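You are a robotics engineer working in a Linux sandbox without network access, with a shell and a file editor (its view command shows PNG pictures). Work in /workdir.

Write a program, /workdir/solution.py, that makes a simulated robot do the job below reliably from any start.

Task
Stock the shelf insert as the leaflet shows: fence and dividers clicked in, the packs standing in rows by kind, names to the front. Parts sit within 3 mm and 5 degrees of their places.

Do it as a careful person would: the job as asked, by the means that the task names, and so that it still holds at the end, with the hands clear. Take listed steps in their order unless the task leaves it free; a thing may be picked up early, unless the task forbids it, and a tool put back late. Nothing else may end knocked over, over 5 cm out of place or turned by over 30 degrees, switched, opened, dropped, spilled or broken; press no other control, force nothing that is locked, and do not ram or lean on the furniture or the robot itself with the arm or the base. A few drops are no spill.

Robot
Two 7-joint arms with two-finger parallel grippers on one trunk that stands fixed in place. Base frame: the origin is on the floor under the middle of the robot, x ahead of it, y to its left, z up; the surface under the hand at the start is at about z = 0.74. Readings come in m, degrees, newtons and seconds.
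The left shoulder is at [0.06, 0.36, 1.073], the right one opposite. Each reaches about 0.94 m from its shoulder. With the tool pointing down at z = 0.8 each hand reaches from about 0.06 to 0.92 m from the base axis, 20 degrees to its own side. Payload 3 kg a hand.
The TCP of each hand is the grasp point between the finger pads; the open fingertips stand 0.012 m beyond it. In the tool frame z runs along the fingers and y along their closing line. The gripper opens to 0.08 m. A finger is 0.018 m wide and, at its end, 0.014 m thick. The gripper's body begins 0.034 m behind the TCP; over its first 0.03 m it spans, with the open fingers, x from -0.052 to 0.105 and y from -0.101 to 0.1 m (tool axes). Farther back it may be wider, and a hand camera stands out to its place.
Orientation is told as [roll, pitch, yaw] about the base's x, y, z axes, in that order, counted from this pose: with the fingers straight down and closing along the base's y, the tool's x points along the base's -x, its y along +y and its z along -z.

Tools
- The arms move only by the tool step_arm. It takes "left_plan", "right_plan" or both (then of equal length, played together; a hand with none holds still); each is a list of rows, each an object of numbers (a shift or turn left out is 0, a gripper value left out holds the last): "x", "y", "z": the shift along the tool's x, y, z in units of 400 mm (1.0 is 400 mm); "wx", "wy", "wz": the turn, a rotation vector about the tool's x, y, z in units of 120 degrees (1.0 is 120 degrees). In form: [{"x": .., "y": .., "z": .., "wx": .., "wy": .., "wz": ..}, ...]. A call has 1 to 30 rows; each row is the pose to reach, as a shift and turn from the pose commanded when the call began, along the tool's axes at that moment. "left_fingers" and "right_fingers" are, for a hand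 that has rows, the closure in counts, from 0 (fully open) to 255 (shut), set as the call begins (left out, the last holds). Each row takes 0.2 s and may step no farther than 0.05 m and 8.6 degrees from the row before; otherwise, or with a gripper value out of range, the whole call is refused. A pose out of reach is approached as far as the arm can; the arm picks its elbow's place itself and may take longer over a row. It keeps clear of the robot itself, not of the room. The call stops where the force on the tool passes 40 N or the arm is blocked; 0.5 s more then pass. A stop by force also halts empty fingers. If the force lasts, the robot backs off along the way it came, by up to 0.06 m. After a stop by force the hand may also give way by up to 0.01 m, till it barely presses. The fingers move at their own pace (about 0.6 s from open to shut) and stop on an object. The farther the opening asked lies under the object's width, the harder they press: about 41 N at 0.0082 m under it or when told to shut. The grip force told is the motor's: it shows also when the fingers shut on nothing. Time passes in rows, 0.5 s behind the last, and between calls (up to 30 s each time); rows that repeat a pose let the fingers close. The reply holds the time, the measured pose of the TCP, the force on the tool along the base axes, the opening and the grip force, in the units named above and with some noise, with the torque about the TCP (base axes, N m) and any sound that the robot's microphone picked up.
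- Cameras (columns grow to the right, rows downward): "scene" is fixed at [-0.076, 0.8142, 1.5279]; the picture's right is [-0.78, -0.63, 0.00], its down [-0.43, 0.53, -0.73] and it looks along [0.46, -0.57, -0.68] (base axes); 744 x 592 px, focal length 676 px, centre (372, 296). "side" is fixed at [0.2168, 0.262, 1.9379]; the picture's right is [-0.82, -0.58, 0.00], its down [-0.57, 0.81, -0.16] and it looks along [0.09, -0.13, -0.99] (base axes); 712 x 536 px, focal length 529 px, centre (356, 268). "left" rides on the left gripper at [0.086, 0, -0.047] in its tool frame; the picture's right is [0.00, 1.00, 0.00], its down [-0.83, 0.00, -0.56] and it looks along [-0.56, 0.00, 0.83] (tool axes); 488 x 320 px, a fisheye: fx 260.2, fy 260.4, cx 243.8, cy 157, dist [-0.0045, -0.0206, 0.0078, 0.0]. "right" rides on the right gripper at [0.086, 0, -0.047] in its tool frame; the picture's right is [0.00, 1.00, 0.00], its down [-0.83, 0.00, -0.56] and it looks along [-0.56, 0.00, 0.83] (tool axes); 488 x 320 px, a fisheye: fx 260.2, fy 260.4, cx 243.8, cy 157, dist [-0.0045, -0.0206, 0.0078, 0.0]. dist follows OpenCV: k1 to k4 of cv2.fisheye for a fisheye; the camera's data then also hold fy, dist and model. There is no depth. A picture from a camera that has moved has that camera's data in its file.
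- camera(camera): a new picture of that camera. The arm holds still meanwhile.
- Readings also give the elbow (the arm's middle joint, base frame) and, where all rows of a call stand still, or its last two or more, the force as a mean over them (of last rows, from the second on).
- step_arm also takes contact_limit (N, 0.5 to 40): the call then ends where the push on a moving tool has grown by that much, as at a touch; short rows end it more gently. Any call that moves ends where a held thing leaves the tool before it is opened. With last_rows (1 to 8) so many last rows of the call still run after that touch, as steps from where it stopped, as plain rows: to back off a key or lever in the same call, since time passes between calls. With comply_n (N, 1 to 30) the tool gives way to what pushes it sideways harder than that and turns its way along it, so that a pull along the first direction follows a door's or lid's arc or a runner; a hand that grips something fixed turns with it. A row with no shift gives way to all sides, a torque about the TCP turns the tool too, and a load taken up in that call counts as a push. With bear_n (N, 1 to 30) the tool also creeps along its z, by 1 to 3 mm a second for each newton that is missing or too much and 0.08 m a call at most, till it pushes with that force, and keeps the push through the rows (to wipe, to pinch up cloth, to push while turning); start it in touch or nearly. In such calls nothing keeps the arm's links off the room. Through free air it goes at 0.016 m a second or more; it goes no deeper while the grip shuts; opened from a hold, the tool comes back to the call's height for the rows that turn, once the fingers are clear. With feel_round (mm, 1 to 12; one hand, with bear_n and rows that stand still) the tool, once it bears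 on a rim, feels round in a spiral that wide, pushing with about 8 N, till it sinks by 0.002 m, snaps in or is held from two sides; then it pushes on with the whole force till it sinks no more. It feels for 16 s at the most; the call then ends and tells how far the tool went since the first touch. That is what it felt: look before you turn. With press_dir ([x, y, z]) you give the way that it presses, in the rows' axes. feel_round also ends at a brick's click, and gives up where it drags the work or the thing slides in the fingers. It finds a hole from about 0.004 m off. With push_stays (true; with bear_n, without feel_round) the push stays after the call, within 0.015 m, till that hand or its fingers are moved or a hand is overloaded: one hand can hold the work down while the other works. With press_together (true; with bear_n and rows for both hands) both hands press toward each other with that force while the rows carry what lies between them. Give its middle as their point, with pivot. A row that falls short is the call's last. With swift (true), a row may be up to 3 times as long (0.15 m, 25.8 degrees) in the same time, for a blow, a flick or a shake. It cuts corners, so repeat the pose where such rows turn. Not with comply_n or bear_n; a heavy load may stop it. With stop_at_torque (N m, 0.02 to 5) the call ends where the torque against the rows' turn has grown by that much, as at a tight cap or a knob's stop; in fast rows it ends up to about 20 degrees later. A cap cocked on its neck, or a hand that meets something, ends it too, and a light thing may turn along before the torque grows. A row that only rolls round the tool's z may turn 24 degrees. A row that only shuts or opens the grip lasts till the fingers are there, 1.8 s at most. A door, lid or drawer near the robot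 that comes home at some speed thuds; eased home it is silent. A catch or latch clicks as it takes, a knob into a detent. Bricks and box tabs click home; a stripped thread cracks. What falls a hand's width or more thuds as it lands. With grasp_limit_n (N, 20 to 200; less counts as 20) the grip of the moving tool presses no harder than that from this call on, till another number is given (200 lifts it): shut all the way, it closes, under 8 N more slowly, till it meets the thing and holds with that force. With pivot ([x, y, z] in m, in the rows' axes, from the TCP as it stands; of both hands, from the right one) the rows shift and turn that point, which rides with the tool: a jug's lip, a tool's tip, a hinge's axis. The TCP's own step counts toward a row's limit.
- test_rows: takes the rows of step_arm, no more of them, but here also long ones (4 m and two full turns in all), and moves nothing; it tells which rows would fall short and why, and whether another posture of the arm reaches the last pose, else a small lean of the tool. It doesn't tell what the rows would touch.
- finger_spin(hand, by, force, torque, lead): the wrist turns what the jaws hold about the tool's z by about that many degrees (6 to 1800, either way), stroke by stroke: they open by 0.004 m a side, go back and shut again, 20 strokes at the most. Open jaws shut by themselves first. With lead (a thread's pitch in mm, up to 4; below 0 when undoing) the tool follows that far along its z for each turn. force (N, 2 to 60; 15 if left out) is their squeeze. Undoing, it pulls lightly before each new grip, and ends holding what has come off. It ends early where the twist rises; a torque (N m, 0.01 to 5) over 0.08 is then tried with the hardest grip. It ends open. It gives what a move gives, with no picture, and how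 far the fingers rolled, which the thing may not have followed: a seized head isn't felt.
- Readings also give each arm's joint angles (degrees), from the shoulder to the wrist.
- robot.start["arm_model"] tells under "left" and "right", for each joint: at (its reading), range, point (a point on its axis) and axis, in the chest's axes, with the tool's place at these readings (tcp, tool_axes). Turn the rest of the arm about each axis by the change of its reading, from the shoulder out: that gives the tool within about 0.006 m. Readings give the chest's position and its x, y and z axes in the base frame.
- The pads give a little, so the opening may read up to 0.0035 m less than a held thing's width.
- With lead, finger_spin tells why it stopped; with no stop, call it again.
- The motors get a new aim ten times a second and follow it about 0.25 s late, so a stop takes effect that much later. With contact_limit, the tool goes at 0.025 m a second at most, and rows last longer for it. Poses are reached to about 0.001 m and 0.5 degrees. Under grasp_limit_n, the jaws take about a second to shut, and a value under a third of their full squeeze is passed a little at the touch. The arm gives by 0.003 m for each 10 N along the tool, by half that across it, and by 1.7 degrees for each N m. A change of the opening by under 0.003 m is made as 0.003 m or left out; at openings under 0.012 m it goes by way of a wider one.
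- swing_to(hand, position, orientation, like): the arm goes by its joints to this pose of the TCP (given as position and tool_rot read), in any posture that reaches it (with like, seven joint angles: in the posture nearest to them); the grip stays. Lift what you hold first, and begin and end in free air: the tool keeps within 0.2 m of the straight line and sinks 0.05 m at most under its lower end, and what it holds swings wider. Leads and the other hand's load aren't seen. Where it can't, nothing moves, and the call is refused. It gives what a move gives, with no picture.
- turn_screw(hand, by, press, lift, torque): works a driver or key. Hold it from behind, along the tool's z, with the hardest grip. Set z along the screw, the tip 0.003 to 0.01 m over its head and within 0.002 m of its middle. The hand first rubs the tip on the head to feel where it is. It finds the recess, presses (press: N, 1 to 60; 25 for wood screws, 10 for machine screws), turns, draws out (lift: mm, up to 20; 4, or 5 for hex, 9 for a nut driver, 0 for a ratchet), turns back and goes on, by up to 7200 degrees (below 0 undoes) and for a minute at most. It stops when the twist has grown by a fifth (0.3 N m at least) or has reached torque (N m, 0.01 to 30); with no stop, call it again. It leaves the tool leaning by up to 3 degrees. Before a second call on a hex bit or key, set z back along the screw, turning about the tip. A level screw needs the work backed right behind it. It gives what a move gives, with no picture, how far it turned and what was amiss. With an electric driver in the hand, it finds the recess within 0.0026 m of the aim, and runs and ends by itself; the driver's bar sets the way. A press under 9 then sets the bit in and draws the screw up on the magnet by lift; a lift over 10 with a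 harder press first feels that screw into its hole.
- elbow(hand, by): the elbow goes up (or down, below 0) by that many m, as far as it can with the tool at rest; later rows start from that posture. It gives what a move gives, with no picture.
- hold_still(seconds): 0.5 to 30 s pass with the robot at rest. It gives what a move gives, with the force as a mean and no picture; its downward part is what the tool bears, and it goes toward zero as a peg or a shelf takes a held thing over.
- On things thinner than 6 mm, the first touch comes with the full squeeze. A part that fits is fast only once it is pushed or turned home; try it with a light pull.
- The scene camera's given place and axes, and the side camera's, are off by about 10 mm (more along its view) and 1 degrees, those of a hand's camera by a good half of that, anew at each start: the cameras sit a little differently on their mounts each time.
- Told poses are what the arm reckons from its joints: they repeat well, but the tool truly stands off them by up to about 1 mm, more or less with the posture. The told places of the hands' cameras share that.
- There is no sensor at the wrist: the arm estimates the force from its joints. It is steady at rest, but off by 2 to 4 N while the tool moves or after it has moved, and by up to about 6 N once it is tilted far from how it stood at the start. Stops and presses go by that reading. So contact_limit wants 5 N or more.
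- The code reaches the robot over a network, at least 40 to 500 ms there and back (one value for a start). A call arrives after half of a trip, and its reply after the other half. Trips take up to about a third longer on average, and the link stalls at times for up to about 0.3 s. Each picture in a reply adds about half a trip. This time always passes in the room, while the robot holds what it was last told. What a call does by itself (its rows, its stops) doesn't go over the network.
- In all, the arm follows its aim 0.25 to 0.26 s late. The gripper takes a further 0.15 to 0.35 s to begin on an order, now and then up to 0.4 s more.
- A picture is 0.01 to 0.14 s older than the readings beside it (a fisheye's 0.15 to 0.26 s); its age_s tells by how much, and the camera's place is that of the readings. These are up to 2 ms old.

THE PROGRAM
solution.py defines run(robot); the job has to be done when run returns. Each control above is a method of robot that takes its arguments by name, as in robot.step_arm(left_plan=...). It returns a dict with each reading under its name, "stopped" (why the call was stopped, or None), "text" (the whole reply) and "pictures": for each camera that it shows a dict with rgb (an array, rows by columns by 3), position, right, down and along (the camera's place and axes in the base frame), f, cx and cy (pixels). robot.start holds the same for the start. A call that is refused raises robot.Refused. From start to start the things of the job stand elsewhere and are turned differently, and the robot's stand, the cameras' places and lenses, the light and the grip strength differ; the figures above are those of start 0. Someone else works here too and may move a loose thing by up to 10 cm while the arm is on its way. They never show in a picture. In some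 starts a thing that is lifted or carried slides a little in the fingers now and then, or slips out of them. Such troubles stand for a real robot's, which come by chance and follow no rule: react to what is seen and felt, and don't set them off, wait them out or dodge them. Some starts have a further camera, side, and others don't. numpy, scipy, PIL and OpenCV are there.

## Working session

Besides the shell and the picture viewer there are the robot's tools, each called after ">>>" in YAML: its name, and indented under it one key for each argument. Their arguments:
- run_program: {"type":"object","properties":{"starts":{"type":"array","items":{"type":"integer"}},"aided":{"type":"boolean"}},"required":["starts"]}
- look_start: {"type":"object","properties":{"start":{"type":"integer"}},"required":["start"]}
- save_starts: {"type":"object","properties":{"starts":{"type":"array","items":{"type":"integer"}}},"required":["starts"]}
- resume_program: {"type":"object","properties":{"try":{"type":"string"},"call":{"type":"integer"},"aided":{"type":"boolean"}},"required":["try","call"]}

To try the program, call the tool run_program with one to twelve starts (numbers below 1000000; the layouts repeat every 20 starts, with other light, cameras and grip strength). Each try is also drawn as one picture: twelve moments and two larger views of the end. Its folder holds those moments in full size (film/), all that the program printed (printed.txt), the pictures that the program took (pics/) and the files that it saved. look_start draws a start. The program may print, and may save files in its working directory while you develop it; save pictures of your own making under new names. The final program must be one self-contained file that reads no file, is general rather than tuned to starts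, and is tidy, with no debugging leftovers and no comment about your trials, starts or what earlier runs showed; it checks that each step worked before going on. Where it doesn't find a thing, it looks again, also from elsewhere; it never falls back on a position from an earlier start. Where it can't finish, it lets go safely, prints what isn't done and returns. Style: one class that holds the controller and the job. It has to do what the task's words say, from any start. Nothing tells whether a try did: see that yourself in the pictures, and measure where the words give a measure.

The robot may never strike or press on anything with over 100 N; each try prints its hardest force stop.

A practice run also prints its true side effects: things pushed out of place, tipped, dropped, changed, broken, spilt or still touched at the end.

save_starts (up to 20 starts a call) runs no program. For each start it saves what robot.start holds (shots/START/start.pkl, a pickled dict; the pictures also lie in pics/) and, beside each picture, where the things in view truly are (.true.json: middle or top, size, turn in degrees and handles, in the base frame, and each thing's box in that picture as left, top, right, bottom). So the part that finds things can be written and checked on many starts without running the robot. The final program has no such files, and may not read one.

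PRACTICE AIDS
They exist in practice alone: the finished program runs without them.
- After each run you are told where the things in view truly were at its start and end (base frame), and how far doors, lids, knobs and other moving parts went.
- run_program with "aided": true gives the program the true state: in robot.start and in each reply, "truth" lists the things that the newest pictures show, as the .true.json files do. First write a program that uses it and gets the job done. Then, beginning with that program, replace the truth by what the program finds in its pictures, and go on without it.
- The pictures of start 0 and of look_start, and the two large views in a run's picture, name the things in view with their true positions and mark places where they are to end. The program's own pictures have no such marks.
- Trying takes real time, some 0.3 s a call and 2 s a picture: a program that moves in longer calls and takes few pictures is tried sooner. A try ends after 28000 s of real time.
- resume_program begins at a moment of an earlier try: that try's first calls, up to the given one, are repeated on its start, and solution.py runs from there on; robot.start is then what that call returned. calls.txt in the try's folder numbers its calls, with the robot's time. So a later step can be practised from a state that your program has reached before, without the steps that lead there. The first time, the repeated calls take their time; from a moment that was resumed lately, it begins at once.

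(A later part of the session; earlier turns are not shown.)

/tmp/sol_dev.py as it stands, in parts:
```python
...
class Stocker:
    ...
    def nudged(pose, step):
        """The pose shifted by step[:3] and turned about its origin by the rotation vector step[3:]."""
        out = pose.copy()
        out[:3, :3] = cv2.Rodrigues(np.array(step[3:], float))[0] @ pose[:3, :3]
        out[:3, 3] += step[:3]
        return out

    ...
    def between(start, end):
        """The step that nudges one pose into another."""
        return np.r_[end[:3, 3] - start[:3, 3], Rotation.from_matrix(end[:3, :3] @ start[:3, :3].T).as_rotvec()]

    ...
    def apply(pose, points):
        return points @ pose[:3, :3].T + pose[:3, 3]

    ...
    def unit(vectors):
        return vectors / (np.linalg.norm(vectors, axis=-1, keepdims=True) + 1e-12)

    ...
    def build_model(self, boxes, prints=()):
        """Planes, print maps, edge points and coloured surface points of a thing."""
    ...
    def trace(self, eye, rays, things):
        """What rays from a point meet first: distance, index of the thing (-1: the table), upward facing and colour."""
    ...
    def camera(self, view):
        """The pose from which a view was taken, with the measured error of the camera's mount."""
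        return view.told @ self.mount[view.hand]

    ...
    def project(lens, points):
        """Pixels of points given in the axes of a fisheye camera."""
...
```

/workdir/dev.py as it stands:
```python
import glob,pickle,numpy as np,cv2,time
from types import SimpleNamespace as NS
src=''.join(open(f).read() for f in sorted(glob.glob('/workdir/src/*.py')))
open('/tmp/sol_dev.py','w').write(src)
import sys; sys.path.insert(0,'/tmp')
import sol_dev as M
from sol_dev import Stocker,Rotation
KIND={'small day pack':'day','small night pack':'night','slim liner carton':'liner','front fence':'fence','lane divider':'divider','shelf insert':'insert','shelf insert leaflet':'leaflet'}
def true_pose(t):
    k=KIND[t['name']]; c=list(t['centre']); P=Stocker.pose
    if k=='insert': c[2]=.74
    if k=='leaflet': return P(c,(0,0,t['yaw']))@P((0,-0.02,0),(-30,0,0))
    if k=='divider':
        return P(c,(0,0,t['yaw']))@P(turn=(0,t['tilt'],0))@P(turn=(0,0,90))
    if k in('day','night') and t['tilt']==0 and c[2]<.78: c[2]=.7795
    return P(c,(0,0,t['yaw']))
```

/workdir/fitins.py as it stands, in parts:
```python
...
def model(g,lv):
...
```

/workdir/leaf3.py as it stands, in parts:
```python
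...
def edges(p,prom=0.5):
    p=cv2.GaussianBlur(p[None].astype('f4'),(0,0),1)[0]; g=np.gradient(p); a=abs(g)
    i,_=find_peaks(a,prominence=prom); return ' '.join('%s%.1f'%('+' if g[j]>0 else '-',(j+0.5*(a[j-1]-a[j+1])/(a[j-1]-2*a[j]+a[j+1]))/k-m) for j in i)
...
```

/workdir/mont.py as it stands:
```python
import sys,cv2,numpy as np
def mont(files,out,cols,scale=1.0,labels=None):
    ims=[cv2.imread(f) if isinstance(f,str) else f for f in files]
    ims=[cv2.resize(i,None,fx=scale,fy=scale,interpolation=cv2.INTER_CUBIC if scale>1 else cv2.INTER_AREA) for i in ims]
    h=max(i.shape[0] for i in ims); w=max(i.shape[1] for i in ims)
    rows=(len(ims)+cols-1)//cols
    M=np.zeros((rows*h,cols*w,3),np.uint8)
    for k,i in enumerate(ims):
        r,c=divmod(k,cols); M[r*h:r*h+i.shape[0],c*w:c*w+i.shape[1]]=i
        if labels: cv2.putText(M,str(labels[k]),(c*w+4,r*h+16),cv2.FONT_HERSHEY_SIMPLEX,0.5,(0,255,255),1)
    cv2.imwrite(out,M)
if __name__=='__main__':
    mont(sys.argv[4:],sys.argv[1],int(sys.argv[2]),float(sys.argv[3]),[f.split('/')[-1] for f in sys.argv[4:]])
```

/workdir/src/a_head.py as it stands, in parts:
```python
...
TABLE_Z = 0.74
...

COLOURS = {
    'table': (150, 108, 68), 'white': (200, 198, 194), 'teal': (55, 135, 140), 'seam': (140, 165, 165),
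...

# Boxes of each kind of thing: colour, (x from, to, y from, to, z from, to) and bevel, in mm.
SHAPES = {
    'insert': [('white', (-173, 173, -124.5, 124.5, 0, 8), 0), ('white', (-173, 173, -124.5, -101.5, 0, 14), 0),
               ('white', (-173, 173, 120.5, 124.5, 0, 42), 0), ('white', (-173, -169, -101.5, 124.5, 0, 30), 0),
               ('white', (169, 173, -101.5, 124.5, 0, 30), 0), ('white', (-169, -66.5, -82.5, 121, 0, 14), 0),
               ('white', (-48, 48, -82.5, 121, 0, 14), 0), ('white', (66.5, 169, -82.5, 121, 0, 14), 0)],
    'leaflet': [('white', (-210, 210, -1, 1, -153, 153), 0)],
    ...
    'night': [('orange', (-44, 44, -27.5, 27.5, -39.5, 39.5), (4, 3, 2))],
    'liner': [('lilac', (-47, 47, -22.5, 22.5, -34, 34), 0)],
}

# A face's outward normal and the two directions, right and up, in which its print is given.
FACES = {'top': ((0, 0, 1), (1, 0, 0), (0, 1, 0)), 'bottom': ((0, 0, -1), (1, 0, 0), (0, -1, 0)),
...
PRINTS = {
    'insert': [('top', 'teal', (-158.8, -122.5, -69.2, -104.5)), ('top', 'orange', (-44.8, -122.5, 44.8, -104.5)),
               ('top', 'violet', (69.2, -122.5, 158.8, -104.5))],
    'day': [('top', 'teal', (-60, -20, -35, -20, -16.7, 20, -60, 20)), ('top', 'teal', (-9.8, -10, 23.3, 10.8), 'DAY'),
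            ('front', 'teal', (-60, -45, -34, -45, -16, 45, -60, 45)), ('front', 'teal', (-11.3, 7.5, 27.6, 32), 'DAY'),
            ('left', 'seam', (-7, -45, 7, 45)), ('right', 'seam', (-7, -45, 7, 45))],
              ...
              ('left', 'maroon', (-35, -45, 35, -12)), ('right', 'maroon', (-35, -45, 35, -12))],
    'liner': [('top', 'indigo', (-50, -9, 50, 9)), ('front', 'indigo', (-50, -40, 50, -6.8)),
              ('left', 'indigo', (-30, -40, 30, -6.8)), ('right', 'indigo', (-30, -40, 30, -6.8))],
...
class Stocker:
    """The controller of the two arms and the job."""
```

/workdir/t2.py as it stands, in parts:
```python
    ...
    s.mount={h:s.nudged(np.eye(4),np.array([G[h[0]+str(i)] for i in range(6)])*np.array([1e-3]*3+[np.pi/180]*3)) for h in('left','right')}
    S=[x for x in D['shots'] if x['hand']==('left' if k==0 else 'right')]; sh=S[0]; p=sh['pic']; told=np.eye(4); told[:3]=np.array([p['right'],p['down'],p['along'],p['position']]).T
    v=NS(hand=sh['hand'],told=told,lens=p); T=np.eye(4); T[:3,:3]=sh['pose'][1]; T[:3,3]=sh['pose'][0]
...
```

View /workdir/v/m.png

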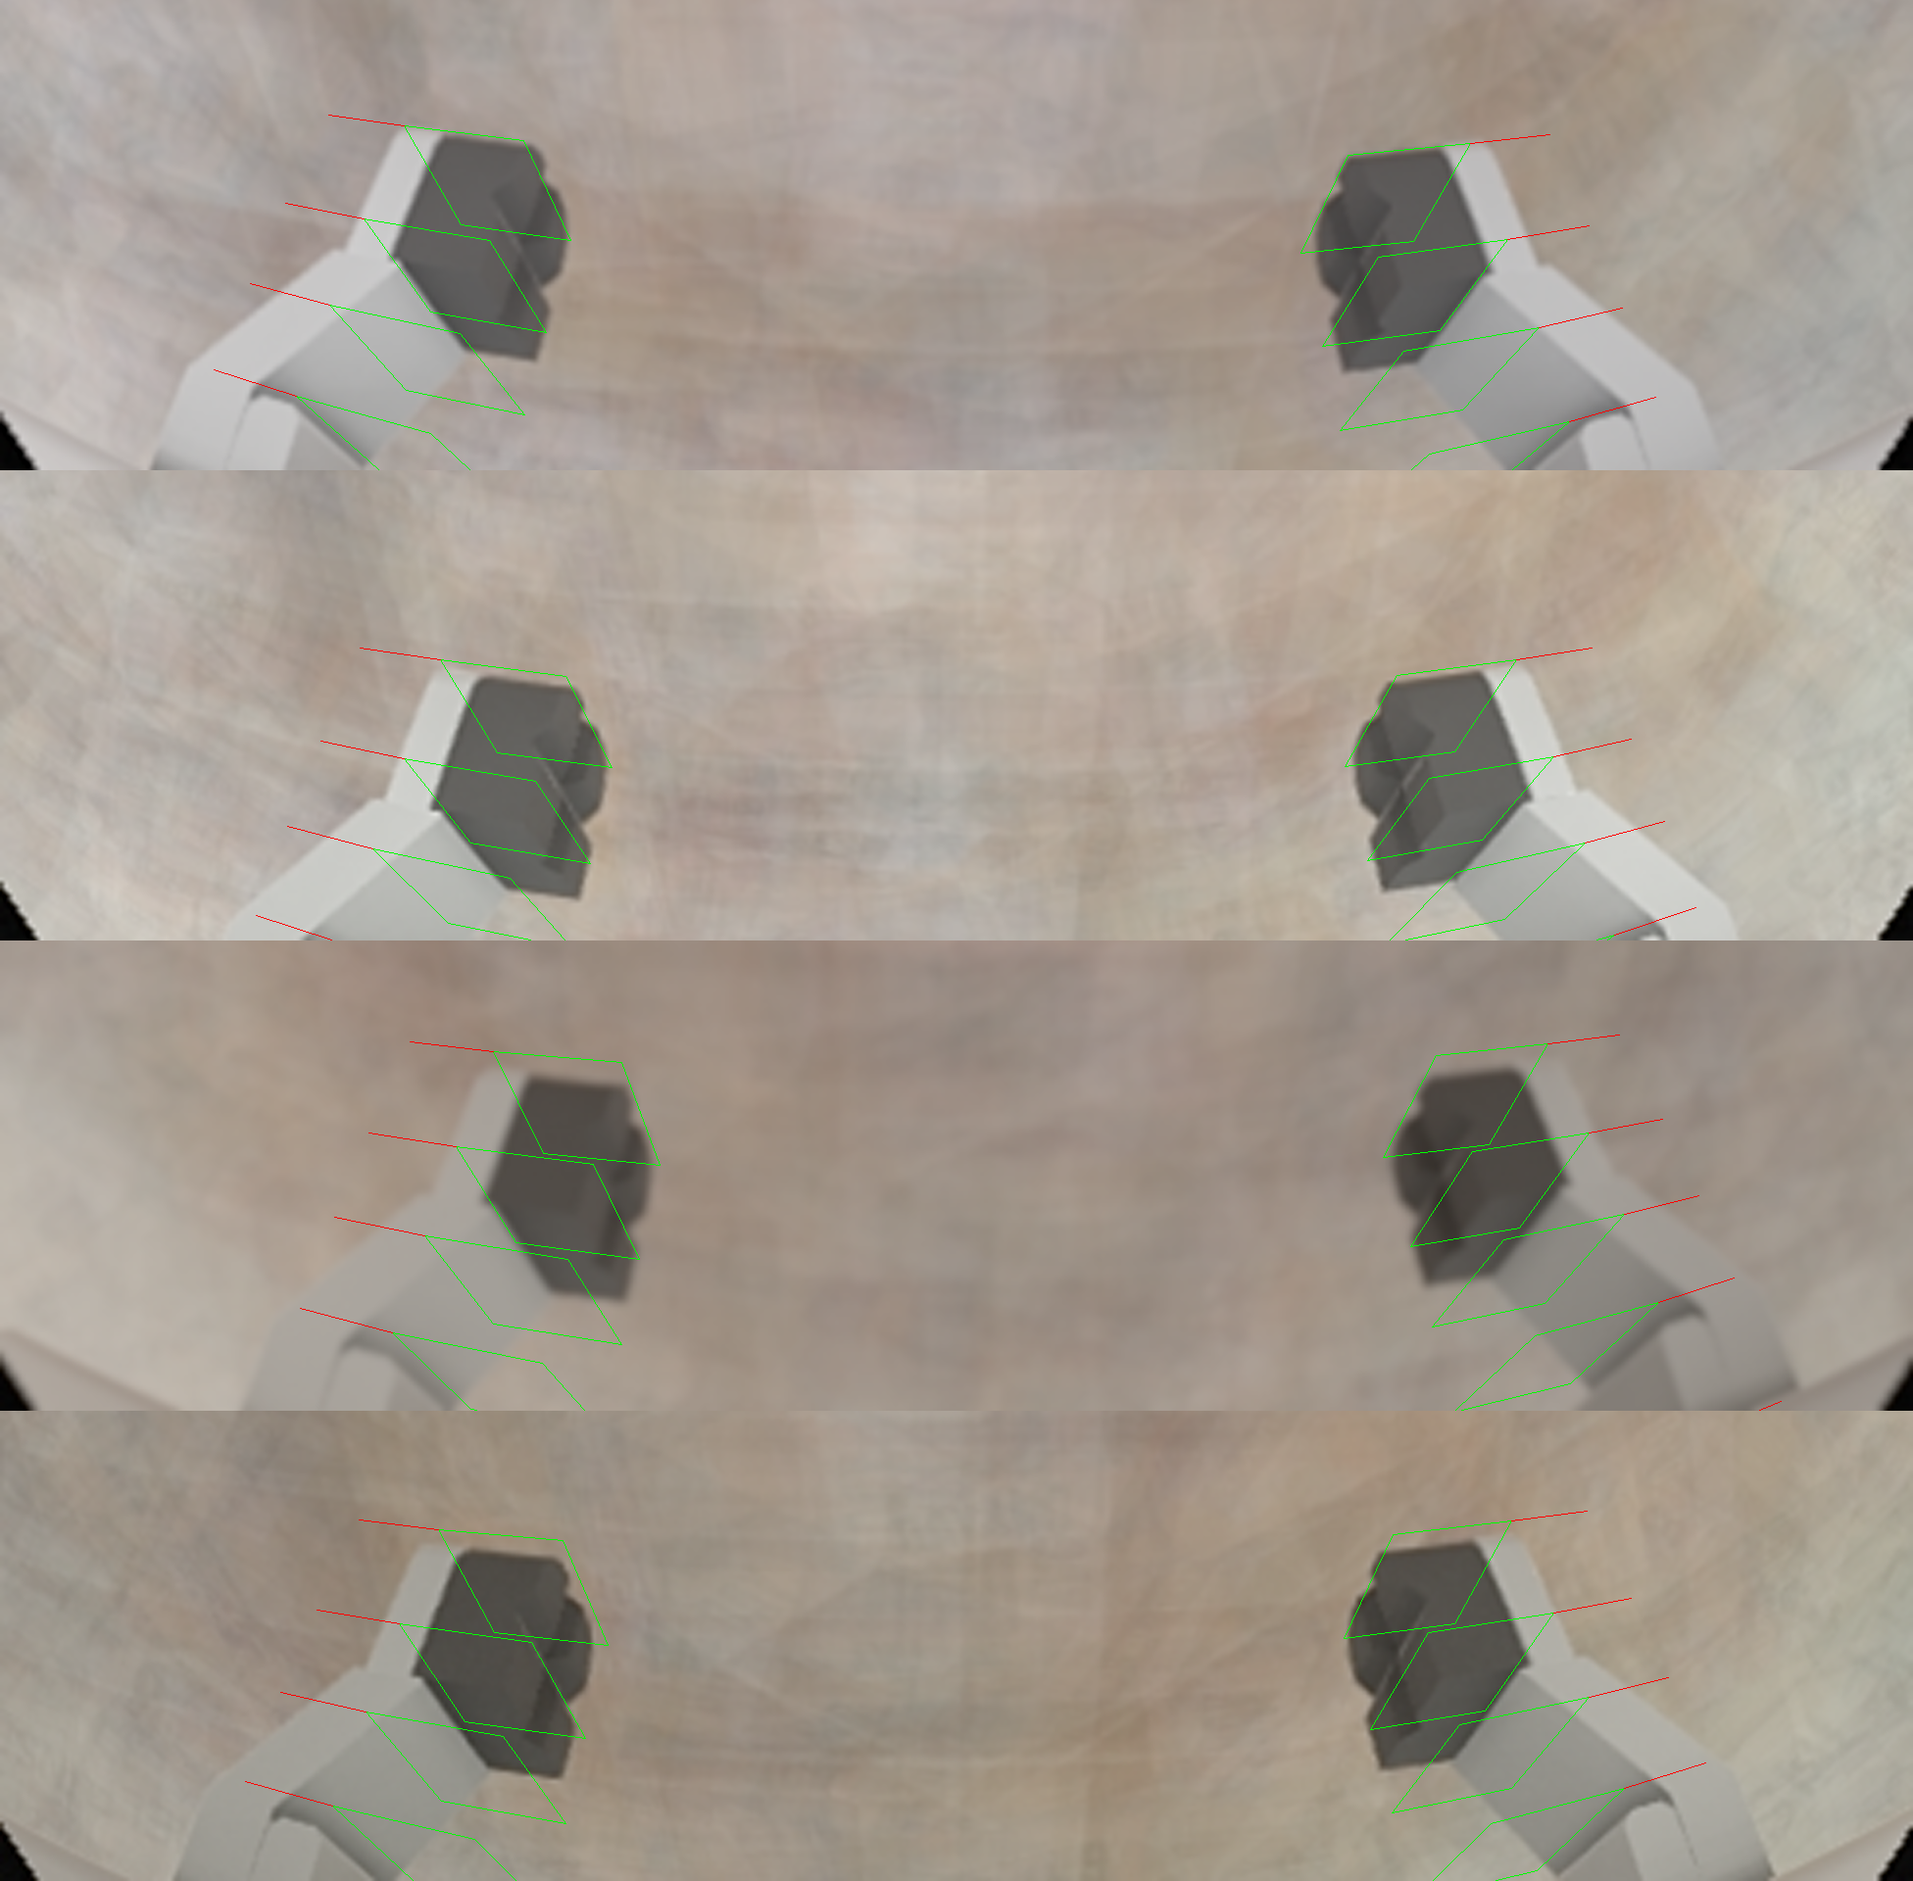

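```bash
cd /workdir && python - <<'E'
import re
s=open('src/a_head.py').read()
a=s.index('COLOURS = {'); b=s.index('# Boxes of each')
s=s[:a]+'''# Colours as lit from above.  'any' stands for what cannot be foretold.
COLOURS = {
    'table': (130, 99, 69), 'white': (210, 208, 202), 'teal': (66, 120, 125), 'seam': (175, 185, 182),
    'orange': (212, 132, 94), 'maroon': (102, 59, 64), 'lilac': (172, 157, 188), 'indigo': (74, 62, 112),
    'red': (138, 50, 42), 'slate': (52, 58, 66), 'any': (1, 255, 1),
}
ANY = len(COLOURS) - 1

'''+s[b:]
s=s.replace("('top', 'violet'","('top', 'indigo'")
s=s.replace("""    'liner': [('lilac', (-47, 47, -22.5, 22.5, -34, 34), 0)],
""","""    'liner': [('lilac', (-47, 47, -22.5, 22.5, -34, 34), 0)],
    'finger': [('slate', (-8.8, 8.8, 0, 10.5, -5, 10.5), 0), ('white', (-8.8, 8.8, 10.5, 14, -5, 10.5), 0),
               ('any', (-12, 12, 5, 24, -14, -3), 0), ('any', (-12, 12, 4, 30, -36, -10), 0)],
""")
open('src/a_head.py','w').write(s)
E
cat > src/c_see.py <<'E'
    @staticmethod
    def tones(logarithms):
        """Two colour ratios, which shade does not change, and the brightness."""
        return logarithms @ np.array([[1, 0, 1 / 3], [-1, -1, 1 / 3], [0, 1, 1 / 3]], np.float32)

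    def develop(self, hand, picture, tool, opening):
        """Make a view of a picture: balance it by the table's colour and rate each pixel for each colour."""
        told = np.eye(4)
        told[:3] = np.transpose([picture[key] for key in ('right', 'down', 'along', 'position')])
        view = SimpleNamespace(hand=hand, told=told, lens=picture, tool=tool, fingers=self.fingers(tool, opening))
        rgb = cv2.GaussianBlur(picture['rgb'].astype(np.float32), (0, 0), 0.6)
        small = cv2.GaussianBlur(rgb, (0, 0), 0.7)[::2, ::2]
        palette = self.tones(np.log(self.palette + 6))
        for _ in range(4):
            seen = self.tones(np.log(small * self.balance[hand] + 6))
            table = (np.abs(seen - palette[0]) < (0.08, 0.12, 0.8)).all(2)
            if table.mean() > 0.03:
                self.balance[hand] = self.palette[0] / np.median(small[table], 0)
        view.rgb = rgb * self.balance[hand]
        apart = seen[:, :, None] - palette
        apart[..., 2] = np.maximum(np.abs(apart[..., 2] + 0.3) - 0.6, 0) * 0.5
        cost = (apart ** 2).sum(3) / (2 * 0.06 ** 2)
        odds = np.exp(cost.min(2, keepdims=True) - cost)
        odds /= odds.sum(2, keepdims=True)
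        white, seam = (list(COLOURS).index(name) for name in ('white', 'seam'))
        odds[..., white] = odds[..., seam] = odds[..., white] + odds[..., seam]
        view.odds = cv2.GaussianBlur(odds, (0, 0), 0.7)
        view.pixels = np.indices(small.shape[:2])[::-1].reshape(2, -1).T * 2.0
        return view

    def fingers(self, tool, opening):
        return [SimpleNamespace(kind='finger', model=self.models['finger'],
                                pose=tool @ self.pose(turn=(0, 0, turn)) @ self.pose((0, opening / 2, 0)))
                for turn in (0, 180)]

    @staticmethod
    def inside(view, pixels, margin=4):
        """Which pixels lie in the picture, whose corners are dark."""
        middle = np.array(view.rgb.shape[1::-1]) / 2
        off = np.abs(pixels - middle)
        return ((off[..., 0] < middle[0] - margin) & (off[..., 1] < middle[1] - margin)
                & (off[..., 0] + off[..., 1] < 0.92 * middle.sum() - margin))

    def explain(self, views, things):
        """Note for each pixel how far away the given things lie and how well they account for its colour."""
        for view in views:
            eye, rays = self.camera(view)[:3, 3], self.rays(view, view.pixels)
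            depth, which, _, colour = self.trace(eye, rays, things + view.fingers)
            known = view.odds.reshape(len(rays), -1)[np.arange(len(rays)), colour]
            spots = eye[:2] + rays[:, :2] * depth[:, None]
            beyond = (which < 0) & ((spots < self.table[0]) | (spots > self.table[1])).any(1)
            mottled = np.array([thing.kind in ('leaflet', 'finger') for thing in things + view.fingers] + [False])
            known[beyond | mottled[which]] = 0.7
            view.depth, view.known = depth.reshape(view.odds.shape[:2]), known.reshape(view.odds.shape[:2])

    def lookup(self, view, points):
        """For points in a camera's axes: their cells in the view's maps and whether nothing known hides them."""
        pixels = self.project(view.lens, points)
        shown = self.inside(view, pixels)
        cells = np.int32(pixels * shown[..., None] / 2 + 0.5)
        cells = cells[..., 1], cells[..., 0]
        distance = np.sqrt(np.einsum('...i,...i', points, points))
        return cells, shown & (distance < view.depth[cells] + 0.006), distance

    def rate(self, model, poses, views, count=None):
        """For each pose of a model: how much more of the views it explains, how well its colours agree, how much shows."""
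        points, normals, tints = model.points[:count], model.normals[:count], model.tints[:count]
        rarity = (np.bincount(model.tints)[tints] / len(model.tints)) ** -0.5
        gain, agreed, total = np.zeros((3, len(poses)))
        for view in views:
            local = np.float32(np.linalg.inv(self.camera(view)) @ poses)
            axes = local[:, :3, :3].transpose(0, 2, 1)
            spots = np.float32(points) @ axes + local[:, None, :3, 3]
            cells, shown, distance = self.lookup(view, spots)
            facing = np.maximum(-np.einsum('...i,...i', np.float32(normals) @ axes, spots), 0) / distance
            weight = shown * facing * rarity * (0.3 / distance) / rarity.sum()
            odds = view.odds[(*cells, tints)]
            gain += (weight * (odds - view.known[cells])).sum(1)
            agreed += (weight * odds).sum(1)
            total += weight.sum(1)
        return gain, agreed / (total + 1e-9), total

    def evolve(self, model, poses, views, spread, level, rounds=7):
        """The pose that explains the views best, bred from first guesses; spread is in m and radians."""
        scale = np.repeat(spread, 3) * ((1, 1, 0, 0, 0, 1) if level else 1)
        for step in range(rounds + 1):
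            gain = self.rate(model, poses, views, 150 + 60 * step)[0]
            lowest = (poses[:, 2, :3] @ model.corners.T).min(1) + poses[:, 2, 3]
            best = poses[np.argsort((lowest < TABLE_Z - 0.004) - gain)[:max(2, 24 >> step // 2)]]
            poses = best[np.arange(240) % len(best)]
            steps = self.random.normal(size=(240, 6)) * scale * 0.7 ** step * self.random.uniform(0.3, 1, (240, 1))
            steps[:len(best)] = 0
            poses[:, :3, :3] = Rotation.from_rotvec(steps[:, 3:]).as_matrix() @ poses[:, :3, :3]
            poses[:, :3, 3] += steps[:, :3]
        return best[0]

    def match_edges(self, thing, view, others, reach):
        """Look across the thing's visible edges, by up to reach pixels, for the colour steps that belong there."""
        points = self.apply(thing.pose, thing.model.edges[:, :3])
        at = self.pixels(view, points)
        run = self.pixels(view, points + thing.model.edges[:, 3:] @ thing.pose[:3, :3].T * 0.001) - at
        eye = self.camera(view)[:3, 3]
        distance = np.linalg.norm(points - eye, axis=1)
        slant = np.linalg.norm(run, axis=1) * distance / (0.001 * view.lens['f'])
        use = np.flatnonzero(self.inside(view, at, reach + 3) & (slant > 0.3))
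        run = self.unit(run[use])
        across = run[:, ::-1] * (1, -1)
        scene = [other for other in others + view.fingers if other is not thing] + [thing]
        rays = self.rays(view, np.vstack([at[use] - 0.2 * across, at[use] + 0.2 * across]))
        depth, which, upward, colour = (part.reshape(2, -1) for part in self.trace(eye, rays, scene))
        real = ((colour[0] != colour[1]) & (colour != ANY).all(0) & (which == len(scene) - 1).any(0)
                & (np.abs(depth.min(0) - distance[use]) < 0.0025))
        use, run, across = use[real], run[real], across[real]
        if not len(use):
            return np.zeros((0, 3)), np.zeros((0, 2)), np.zeros((0, 2)), 0
        lit = self.palette[colour[:, real]] * (0.65 + 0.35 * np.maximum(upward[:, real], 0))[..., None]
        expected = self.tones(np.log(lit[1] + 6) - np.log(lit[0] + 6)) * (1, 1, 0.4)

        offsets = np.arange(-reach - 3, reach + 3.1, 0.5)
        line = at[use, None] + across[:, None] * offsets[:, None]
        profile = np.mean([cv2.remap(view.rgb, np.float32(line + side * run[:, None]), None, cv2.INTER_CUBIC,
                                     borderMode=cv2.BORDER_REPLICATE) for side in (-0.8, 0, 0.8)], 0)
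        slope = (ndimage.gaussian_filter1d(profile, 1, axis=1, order=1)
                 / (ndimage.gaussian_filter1d(profile, 6, axis=1, mode='nearest') + 8))
        slope = self.tones(slope) * (1, 1, 0.4)
        fitting = np.einsum('nsc,nc->ns', slope, self.unit(expected))
        response = fitting - 0.4 * np.sqrt(np.maximum((slope ** 2).sum(2) - fitting ** 2, 0))
        peaks = (fitting >= np.roll(fitting, 1, 1)) & (fitting > np.roll(fitting, -1, 1)) & (np.abs(offsets) <= reach)
        best = (response * peaks / (1 + (offsets / reach) ** 2)).argmax(1).clip(1, len(offsets) - 2)
        row = np.arange(len(use))
        before, top, after = (fitting[row, best + shift] for shift in (-1, 0, 1))
        offset = offsets[best] + 0.25 * (before - after) / (before - 2 * top + after - 1e-9)
        found = peaks[row, best] & (response[row, best] > 0.01 + 0.02 * np.linalg.norm(expected, axis=1))
        return thing.model.edges[use[found], :3], (at[use] + across * offset[:, None])[found], across[found], len(use)

    @staticmethod
    def solve(misses, slack, tolerance):
        """Robust least squares: the parameters, each expected within its slack, that bring the misses to zero."""
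        value = np.zeros(len(slack))
        base = misses(value)
        slopes = np.transpose([(misses(row * 1e-5) - base) / 1e-5 for row in np.eye(len(slack))]) * slack
        for width in tolerance * np.array([4, 2, 1, 1, 1, 1]):
            weighted = slopes.T / (1 + ((base + slopes @ value) / width) ** 2) / 25
            value = -np.linalg.solve(weighted @ slopes + np.eye(len(slack)), weighted @ base)
        return value * slack, base + slopes @ value

    def fit(self, thing, views, others, slack, reaches=(4, 2.5, 2)):
        """Move the thing, within the slack of its six freedoms, onto its edges.  Gives the share of them that fit."""
        share = 0
        for reach in reaches:
            matches = [self.match_edges(thing, view, others, reach) for view in views]
            if sum(len(match[0]) for match in matches) < 15:
                return 0

            def misses(step):
                pose = self.nudged(thing.pose, step)
                return np.concatenate([((self.pixels(view, self.apply(pose, points)) - at) * across).sum(1)
                                       for view, (points, at, across, _) in zip(views, matches)])

            step, left = self.solve(misses, np.array(slack), max(0.5, reach / 4))
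            thing.pose = self.nudged(thing.pose, step)
            share = (np.abs(left) < 1.5).sum() / sum(match[3] for match in matches)
        return share

    def calibrate(self, hand, views, things):
        """Find how a hand's camera truly sits from how it sees its own fingers and things that stand still."""
        for reach in 9, 6, 4, 3, 2, 2:
            pairs = [(view, thing) for view in views for thing in things] + [
                (view, finger) for view in views[:3] for finger in view.fingers]
            matches = [self.match_edges(thing, view, things, reach) for view, thing in pairs]
            mount, poses = self.mount[hand], [thing.pose for thing in things]

            def move(step):
                self.mount[hand] = mount @ self.nudged(np.eye(4), step[:6])
                for thing, pose, part in zip(things, poses, step[6:].reshape(-1, 3)):
                    thing.pose = self.nudged(pose, (part[0], part[1], 0, 0, 0, part[2]))

            def misses(step):
                move(step)
                return np.concatenate([((self.pixels(view, self.apply(thing.pose, points)) - at) * across).sum(1)
                                       for (view, thing), (points, at, across, _) in zip(pairs, matches)])

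            step, left = self.solve(misses, np.full(6 + 3 * len(things), 0.02), max(0.5, reach / 4))
            move(step)
        return (np.abs(left) < 1.5).sum() / sum(match[3] for match in matches)

E
cat >> dev.py <<'E'
def blank():
    s=Stocker.__new__(Stocker); s.random=np.random.default_rng(0)
    s.models={k:s.build_model(v,M.PRINTS.get(k,())) for k,v in M.SHAPES.items()}
    s.palette=np.float32(list(M.COLOURS.values())); s.mount={h:np.eye(4) for h in M.SIDES}; s.balance={h:np.ones(3,'f4') for h in M.SIDES}
    s.table=np.array([[.24,-.8],[1,.8]]); s.things=[]
    return s
def mkview(s,sh):
    T=np.eye(4); T[:3,:3]=sh['pose'][1]; T[:3,3]=sh['pose'][0]
    p=sh['pic']; told=np.eye(4); told[:3]=np.array([p['right'],p['down'],p['along'],p['position']]).T
    C=np.eye(4); a=np.radians(34.18); C[:3]=np.array([[0,1,0],[-np.cos(a),0,-np.sin(a)],[-np.sin(a),0,np.cos(a)],[.086,0,-.047]]).T
    v=s.develop(sh['hand'],p,told@np.linalg.inv(C),sh.get('width',0.08)); v.sh=sh; v.T=T; return v
def thing(s,t): return NS(kind=KIND[t['name']],model=s.models[KIND[t['name']]],pose=true_pose(t))
def draw(s,v,things,sc=2):
    im=cv2.resize(v.rgb.clip(0,255).astype('u1')[...,::-1],None,fx=sc,fy=sc,interpolation=cv2.INTER_CUBIC)
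    for t in things:
        P,at,ac,n=s.match_edges(t,v,[x for x in things if x.kind!='finger'],2)
        for q in s.pixels(v,s.apply(t.pose,P)): cv2.circle(im,tuple(np.int32((q+.5)*sc)),1,(0,255,0),-1)
    return im
RUNS=['009_start%d'%i for i in(11,6,7,0,1,28,30,36,38)]
E
cat > t3.py <<'E'
from dev import *
from mont import mont
ims=[];cl=[]
for run in RUNS:
    s=blank(); D=pickle.load(open(f'runs/{run}/shots.pkl','rb')); I=[t for t in D['truth'] if t['name']=='shelf insert'][0]
    for h in M.SIDES:
        t0=time.time(); V=[mkview(s,x) for x in D['shots'] if x['hand']==h and x['tag']=='ins']; t1=time.time(); ins=thing(s,I)
        sh=s.calibrate(h,V,[ins]); e=s.between(true_pose(I),ins.pose); m=s.between(np.eye(4),s.mount[h])
        fe=[]
        for f in V[0].fingers:
            P,at,ac,n=s.match_edges(f,V[0],[],3); fe.append(np.abs(((s.pixels(V[0],s.apply(f.pose,P))-at)*ac).sum(1)).mean().round(2))
        print(run,h,round(sh,2),(e[:2]*1000).round(1),np.degrees(e[5]).round(2),(m[:3]*1000).round(1),np.degrees(m[3:]).round(2),fe,s.balance[h].round(2),round(t1-t0,1),round(time.time()-t1,1),(s.between(V[0].T,V[0].tool)*1000).round(1))
    ims.append(draw(s,V[1],[ins]+V[1].fingers))
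    v=mkview(s,[x for x in D['shots'] if x['tag']=='survey'][5]); cl.append(np.hstack([v.rgb[::2,::2],v.odds[...,:]@(s.palette*np.array([1,1,1,0,1,1,1,1,1,1,1])[:,None])]).clip(0,255).astype('u1')[...,::-1])
mont(ims[:4],'v/m.png',2); mont(cl,'v/m2.png',2,2)
E
python t3.py
```

```text
009_start11 left 0.84 [0.1 0.5] -0.15 [ 2.7 -0.4  3.1] [-0.18  0.31  0.99] [np.float64(0.97), np.float64(1.78)] [0.95 0.94 0.93] 0.2 0.4 [ 0.1  0.3  1.   1.7 -0.4 -1.7]
009_start11 right 0.91 [ 0.2 -1.9] -0.01 [ 7.9 -5.1 -9.7] [-0.35 -0.42 -0.02] [np.float64(1.1), np.float64(1.67)] [1.23 1.24 1.24] 0.2 0.4 [ 0.5 -1.  -0.1 -0.5  0.3  1. ]
009_start6 left 0.83 [-0.8  0. ] -0.04 [ 6.8  1.1 -7.8] [-0.79 -0.09 -0.49] [np.float64(0.76), np.float64(1.45)] [1.09 1.1  1.14] 0.2 0.4 [ 0.2  0.   1.1  1.5 -1.5 -2. ]
009_start6 right 0.85 [-1.   0.7] -0.14 [-6.1  1.2  1.8] [-0.53 -0.33 -0.16] [np.float64(0.67), np.float64(0.45)] [1.11 1.16 1.19] 0.2 0.4 [-0.   0.4  0.2 -1.  -1.7 -0.9]
009_start7 left 0.8 [1.2 0.5] 0.28 [-3.6 -7.7  5.6] [-0.56  0.28 -0.34] [np.float64(0.79), np.float64(0.78)] [1.07 1.06 1.07] 0.2 0.4 [ 0.3 -0.1  1.5  1.1 -1.2 -0. ]
009_start7 right 0.87 [ 0.7 -0.8] 0.04 [-3.5  1.1 -7.6] [-0.7   0.57 -0.07] [np.float64(1.34), np.float64(0.17)] [1.08 1.07 1.04] 0.2 0.4 [-0.5 -0.9 -0.1  0.4 -1.2 -0.4]
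009_start0 left 0.84 [-1.1 -0.3] 0.54 [-2.5  1.2  3.9] [ 0.02  0.31 -0.02] [np.float64(1.71), np.float64(1.23)] [1.   1.   1.04] 0.2 0.4 [ 0.  -0.1  1.2  0.5  0.1 -0.3]
009_start0 right 0.84 [-1.7 -0.6] 0.18 [-0.6 -6.2 10.8] [-0.94  0.12 -0.83] [np.float64(1.0), np.float64(0.97)] [0.96 0.99 1.05] 0.2 0.4 [-0.3 -1.1 -0.1  0.6  0.3  0.9]
009_start1 left 0.81 [ 1.2 -0.4] -0.71 [ 1.5 -1.7  4. ] [-0.57  0.17 -0.37] [np.float64(0.54), np.float64(1.39)] [1.21 1.22 1.19] 0.2 0.4 [1.2 0.4 0.7 2.9 0.3 2. ]
009_start1 right 0.83 [ 0.9 -0.2] -0.09 [ 3.3 -7.8 -7.4] [-1.03 -0.74  0.29] [np.float64(1.08), np.float64(0.2)] [1.02 0.99 0.92] 0.2 0.4 [ 0.8 -0.7  0.   0.5 -1.6  2. ]
009_start28 left 0.84 [ 1.1 -0.3] 0.0 [ 2.9 -0.9  8.9] [-0.25  0.12  0.12] [np.float64(0.62), np.float64(0.67)] [0.92 0.95 0.98] 0.2 0.4 [ 0.4  0.4  1.5  1.3 -1.1 -1.9]
009_start28 right 0.93 [-0.4  0.1] -0.03 [ 1.2  2.2 -6.3] [0.21 0.59 0.35] [np.float64(0.98), np.float64(1.52)] [0.88 1.02 1.14] 0.2 0.4 [-0.7 -0.7  0.2  1.3 -0.1  1.2]
009_start30 left 0.83 [-0.1  1.1] 0.28 [0.3 2.7 8.7] [-0.63  0.28 -0.14] [np.float64(0.45), np.float64(1.76)] [1.11 1.18 1.28] 0.2 0.4 [ 0.3 -0.1  1.1 -0.4  0.5  0.6]
009_start30 right 0.89 [0.8 0.1] 0.17 [ 1.2 -1.2  5.3] [-0.48  0.37 -0.54] [np.float64(0.86), np.float64(0.75)] [0.97 0.98 0.98] 0.2 0.4 [ 1.2  0.2 -0.2  1.4 -1.2  1.4]
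009_start36 left 0.87 [0.8 1. ] -0.17 [ 0.7  5.6 -3.3] [ 0.28 -0.74  0.29] [np.float64(0.4), np.float64(0.9)] [0.9  0.88 0.88] 0.2 0.4 [ 0.8  0.5  1.   2.8 -0.7 -1.3]
009_start36 right 0.79 [0.9 1.4] -0.16 [-3.3  1.1  5.3] [-0.43 -0.45 -0.22] [np.float64(1.54), np.float64(0.66)] [1.03 1.03 1.03] 0.2 0.4 [ 0.1  0.6  0.2  2.3 -1.6 -0.9]
009_start38 left 0.86 [-0.2 -0.2] -0.05 [ 7.8 -2.4  7.3] [0.13 0.26 0.45] [np.float64(0.98), np.float64(1.39)] [0.93 0.89 0.85] 0.2 0.4 [ 0.1  0.1  1.1  0.8 -2.8 -0.6]
009_start38 right 0.86 [ 1.2 -1. ] 0.31 [-0.4  0.2 -5.5] [-0.84  0.71  0.08] [np.float64(0.96), np.float64(0.57)] [0.73 0.71 0.68] 0.2 0.4 [ 0.8 -1.3  0.3 -0.3 -2.3  1.1]
```

View /workdir/v/m2.png

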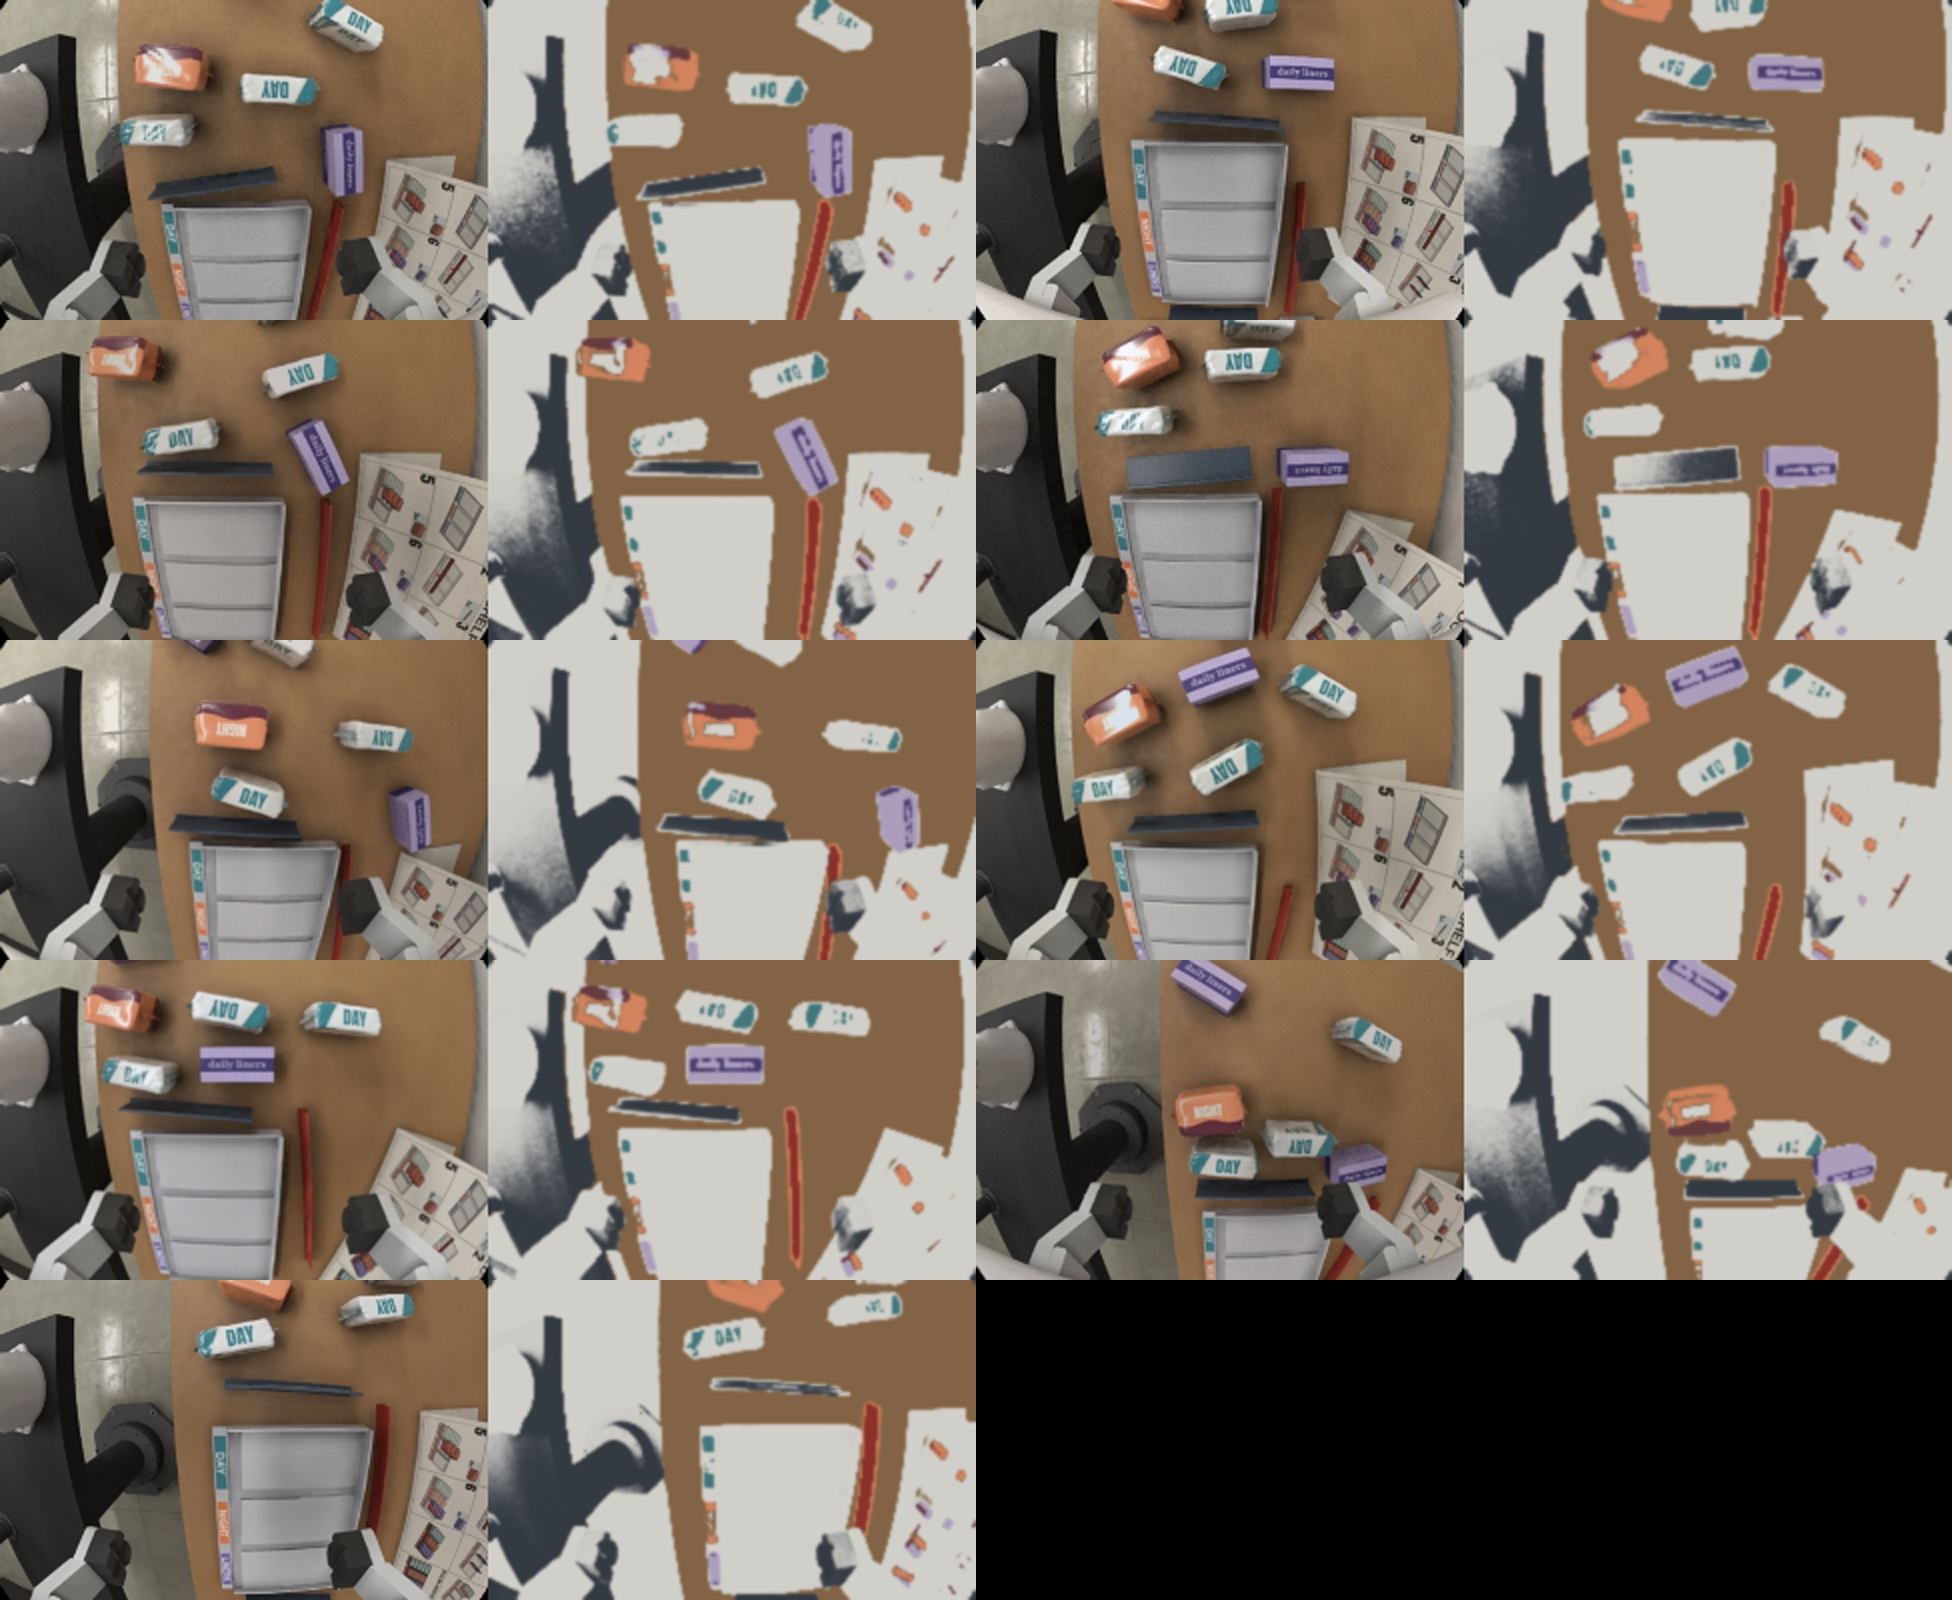

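```bash
cd /workdir && cat > t4.py <<'E'
from dev import *
from mont import mont
st=pickle.load(open('shots/11/start.pkl','rb'))
for h in M.SIDES:
    p=st['pictures'][h]; told=np.eye(4); told[:3]=np.array([p['right'],p['down'],p['along'],p['position']]).T
    T=Stocker.pose(st[h+'_position'],st[h+'_tool_rot'])@np.diag([-1,1,-1,1]); print((np.linalg.inv(T)@told).round(4))
s=blank(); D=pickle.load(open(f'runs/009_start11/shots.pkl','rb'))
for x in D['shots'][:15]+D['shots'][-6:]:
    v=mkview(s,x); e=s.between(v.T,v.tool); print((e[:3]*1000).round(1),np.degrees(e[3:]).round(2),x['pic']['age_s'])
ims=[]
for run in RUNS:
    s=blank(); D=pickle.load(open(f'runs/{run}/shots.pkl','rb')); I=[t for t in D['truth'] if t['name']=='shelf insert'][0]
    for h in ['left']:
        V=[mkview(s,x) for x in D['shots'] if x['hand']==h and x['tag'] in('ins','survey')]; ins=thing(s,I)
        F=[v.fingers for v in V]
        for v in V[:3]: v.fingers=[]
        sh=s.calibrate(h,V,[ins]); e=s.between(true_pose(I),ins.pose); m=s.between(np.eye(4),s.mount[h])
        print(run,h,round(sh,2),(e[:2]*1000).round(1),np.degrees(e[5]).round(2),(m[:3]*1000).round(1),np.degrees(m[3:]).round(2))
        v=V[4]; uv=np.mgrid[200:320:.25,50:440:.25][::-1]; H,W=uv.shape[1:]; r=s.rays(v,uv.reshape(2,-1).T); d,w,up,c=s.trace(s.camera(v)[:3,3],r,v.fingers); L=c.reshape(H,W)
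        im=cv2.remap((np.mean([x.rgb for x in V],0)/255)**.6*255,uv[0].astype('f4'),uv[1].astype('f4'),cv2.INTER_CUBIC).clip(0,255).astype('u1')[...,::-1].copy()
        im[(L!=np.roll(L,1,0))|(L!=np.roll(L,1,1))]=(0,255,0); ims.append(np.hstack([im[:,:500],im[:,-500:]]))
mont(ims[:8],'v/m.png',2,.95)
E
python t4.py
```

```text
[[-2.000e-04 -8.273e-01 -5.617e-01  8.570e-02]
 [ 1.000e+00 -8.000e-04  8.000e-04 -2.000e-04]
 [-1.100e-03 -5.617e-01  8.273e-01 -4.810e-02]
 [ 0.000e+00  0.000e+00  0.000e+00  1.000e+00]]
[[-3.000e-04 -8.269e-01 -5.623e-01  8.550e-02]
 [ 1.000e+00 -3.000e-04 -3.000e-04 -6.000e-04]
 [ 1.000e-04 -5.623e-01  8.269e-01 -4.720e-02]
 [ 0.000e+00  0.000e+00  0.000e+00  1.000e+00]]
[0.  0.5 1. ] [ 0.15 -0.01 -0.04] 0.187
[-0.3  0.1  1.6] [0.04 0.09 0.03] 0.177
[ 0.7 -0.4  0.9] [ 0.12 -0.02  0.04] 0.166
[ 0.4 -0.2  1.3] [-0.    0.   -0.05] 0.184
[-0.1 -0.6 -0.3] [ 0.06  0.02 -0.01] 0.193
[-0.1  0.   1.1] [-0.06  0.01  0.02] 0.17
[ 0.  -0.3  0.7] [ 0.06  0.09 -0.04] 0.166
[ 0.2 -0.1  1.1] [ 0.04  0.01 -0.16] 0.189
[0.1 0.3 1. ] [ 0.1  -0.02 -0.1 ] 0.172
[ 0.4 -0.4  1.4] [0.07 0.05 0.06] 0.164
[-0.2 -0.3  0.3] [ 0.08 -0.03 -0.02] 0.178
[ 0.2 -0.2  0.9] [0.06 0.03 0.02] 0.183
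[-0.3 -0.6  1.3] [-0.01 -0.03  0.04] 0.187
[-0.1 -0.3  1. ] [ 0.01  0.07 -0.07] 0.175
[-0.3 -0.4  1.2] [-0.01  0.05 -0.08] 0.194
[ 0.2 -0.6  0.3] [0.03 0.02 0.08] 0.217
[ 0.3 -0.7  0.1] [0.01 0.02 0.01] 0.223
[ 0.3 -0.5  0.1] [ 0.02  0.07 -0.07] 0.218
[ 0.6 -0.6  0.1] [0.02 0.05 0.03] 0.223
[ 0.4 -0.2  0.1] [ 0.08 -0.04 -0.02] 0.206
[ 0.  -0.8  0.5] [ 0.12  0.04 -0.04] 0.206
009_start11 left 0.88 [-0.1  0.4] -0.03 [ 1.3 -0.5  3.2] [-0.2   0.53  0.91]
009_start6 left 0.89 [-0.7  0. ] -0.05 [ 6.   1.7 -7.6] [-0.73  0.06 -0.43]
009_start7 left 0.85 [1.  0.3] 0.07 [-2.9 -5.1  6. ] [-0.18  0.17 -0.16]
009_start0 left 0.91 [-1.1 -0.7] -0.08 [-1.7  2.3  4.3] [0.15 0.12 0.56]
009_start1 left 0.85 [1.4 0.3] -0.0 [ 1.3 -1.2  4.1] [-0.49  0.28 -1.04]
009_start28 left 0.89 [ 1.2 -0.3] -0.08 [3.2 0.7 9.1] [-0.03  0.08  0.19]
009_start30 left 0.89 [-0.1  0.7] -0.01 [2.2 2.3 9.1] [-0.73 -0.06  0.04]
009_start36 left 0.9 [0.7 0.6] 0.0 [-0.9  4.6 -3. ] [ 0.16 -0.51  0.13]
009_start38 left 0.92 [-0.2 -0.1] 0.03 [ 6.8 -2.   7.5] [0.21 0.46 0.43]
```

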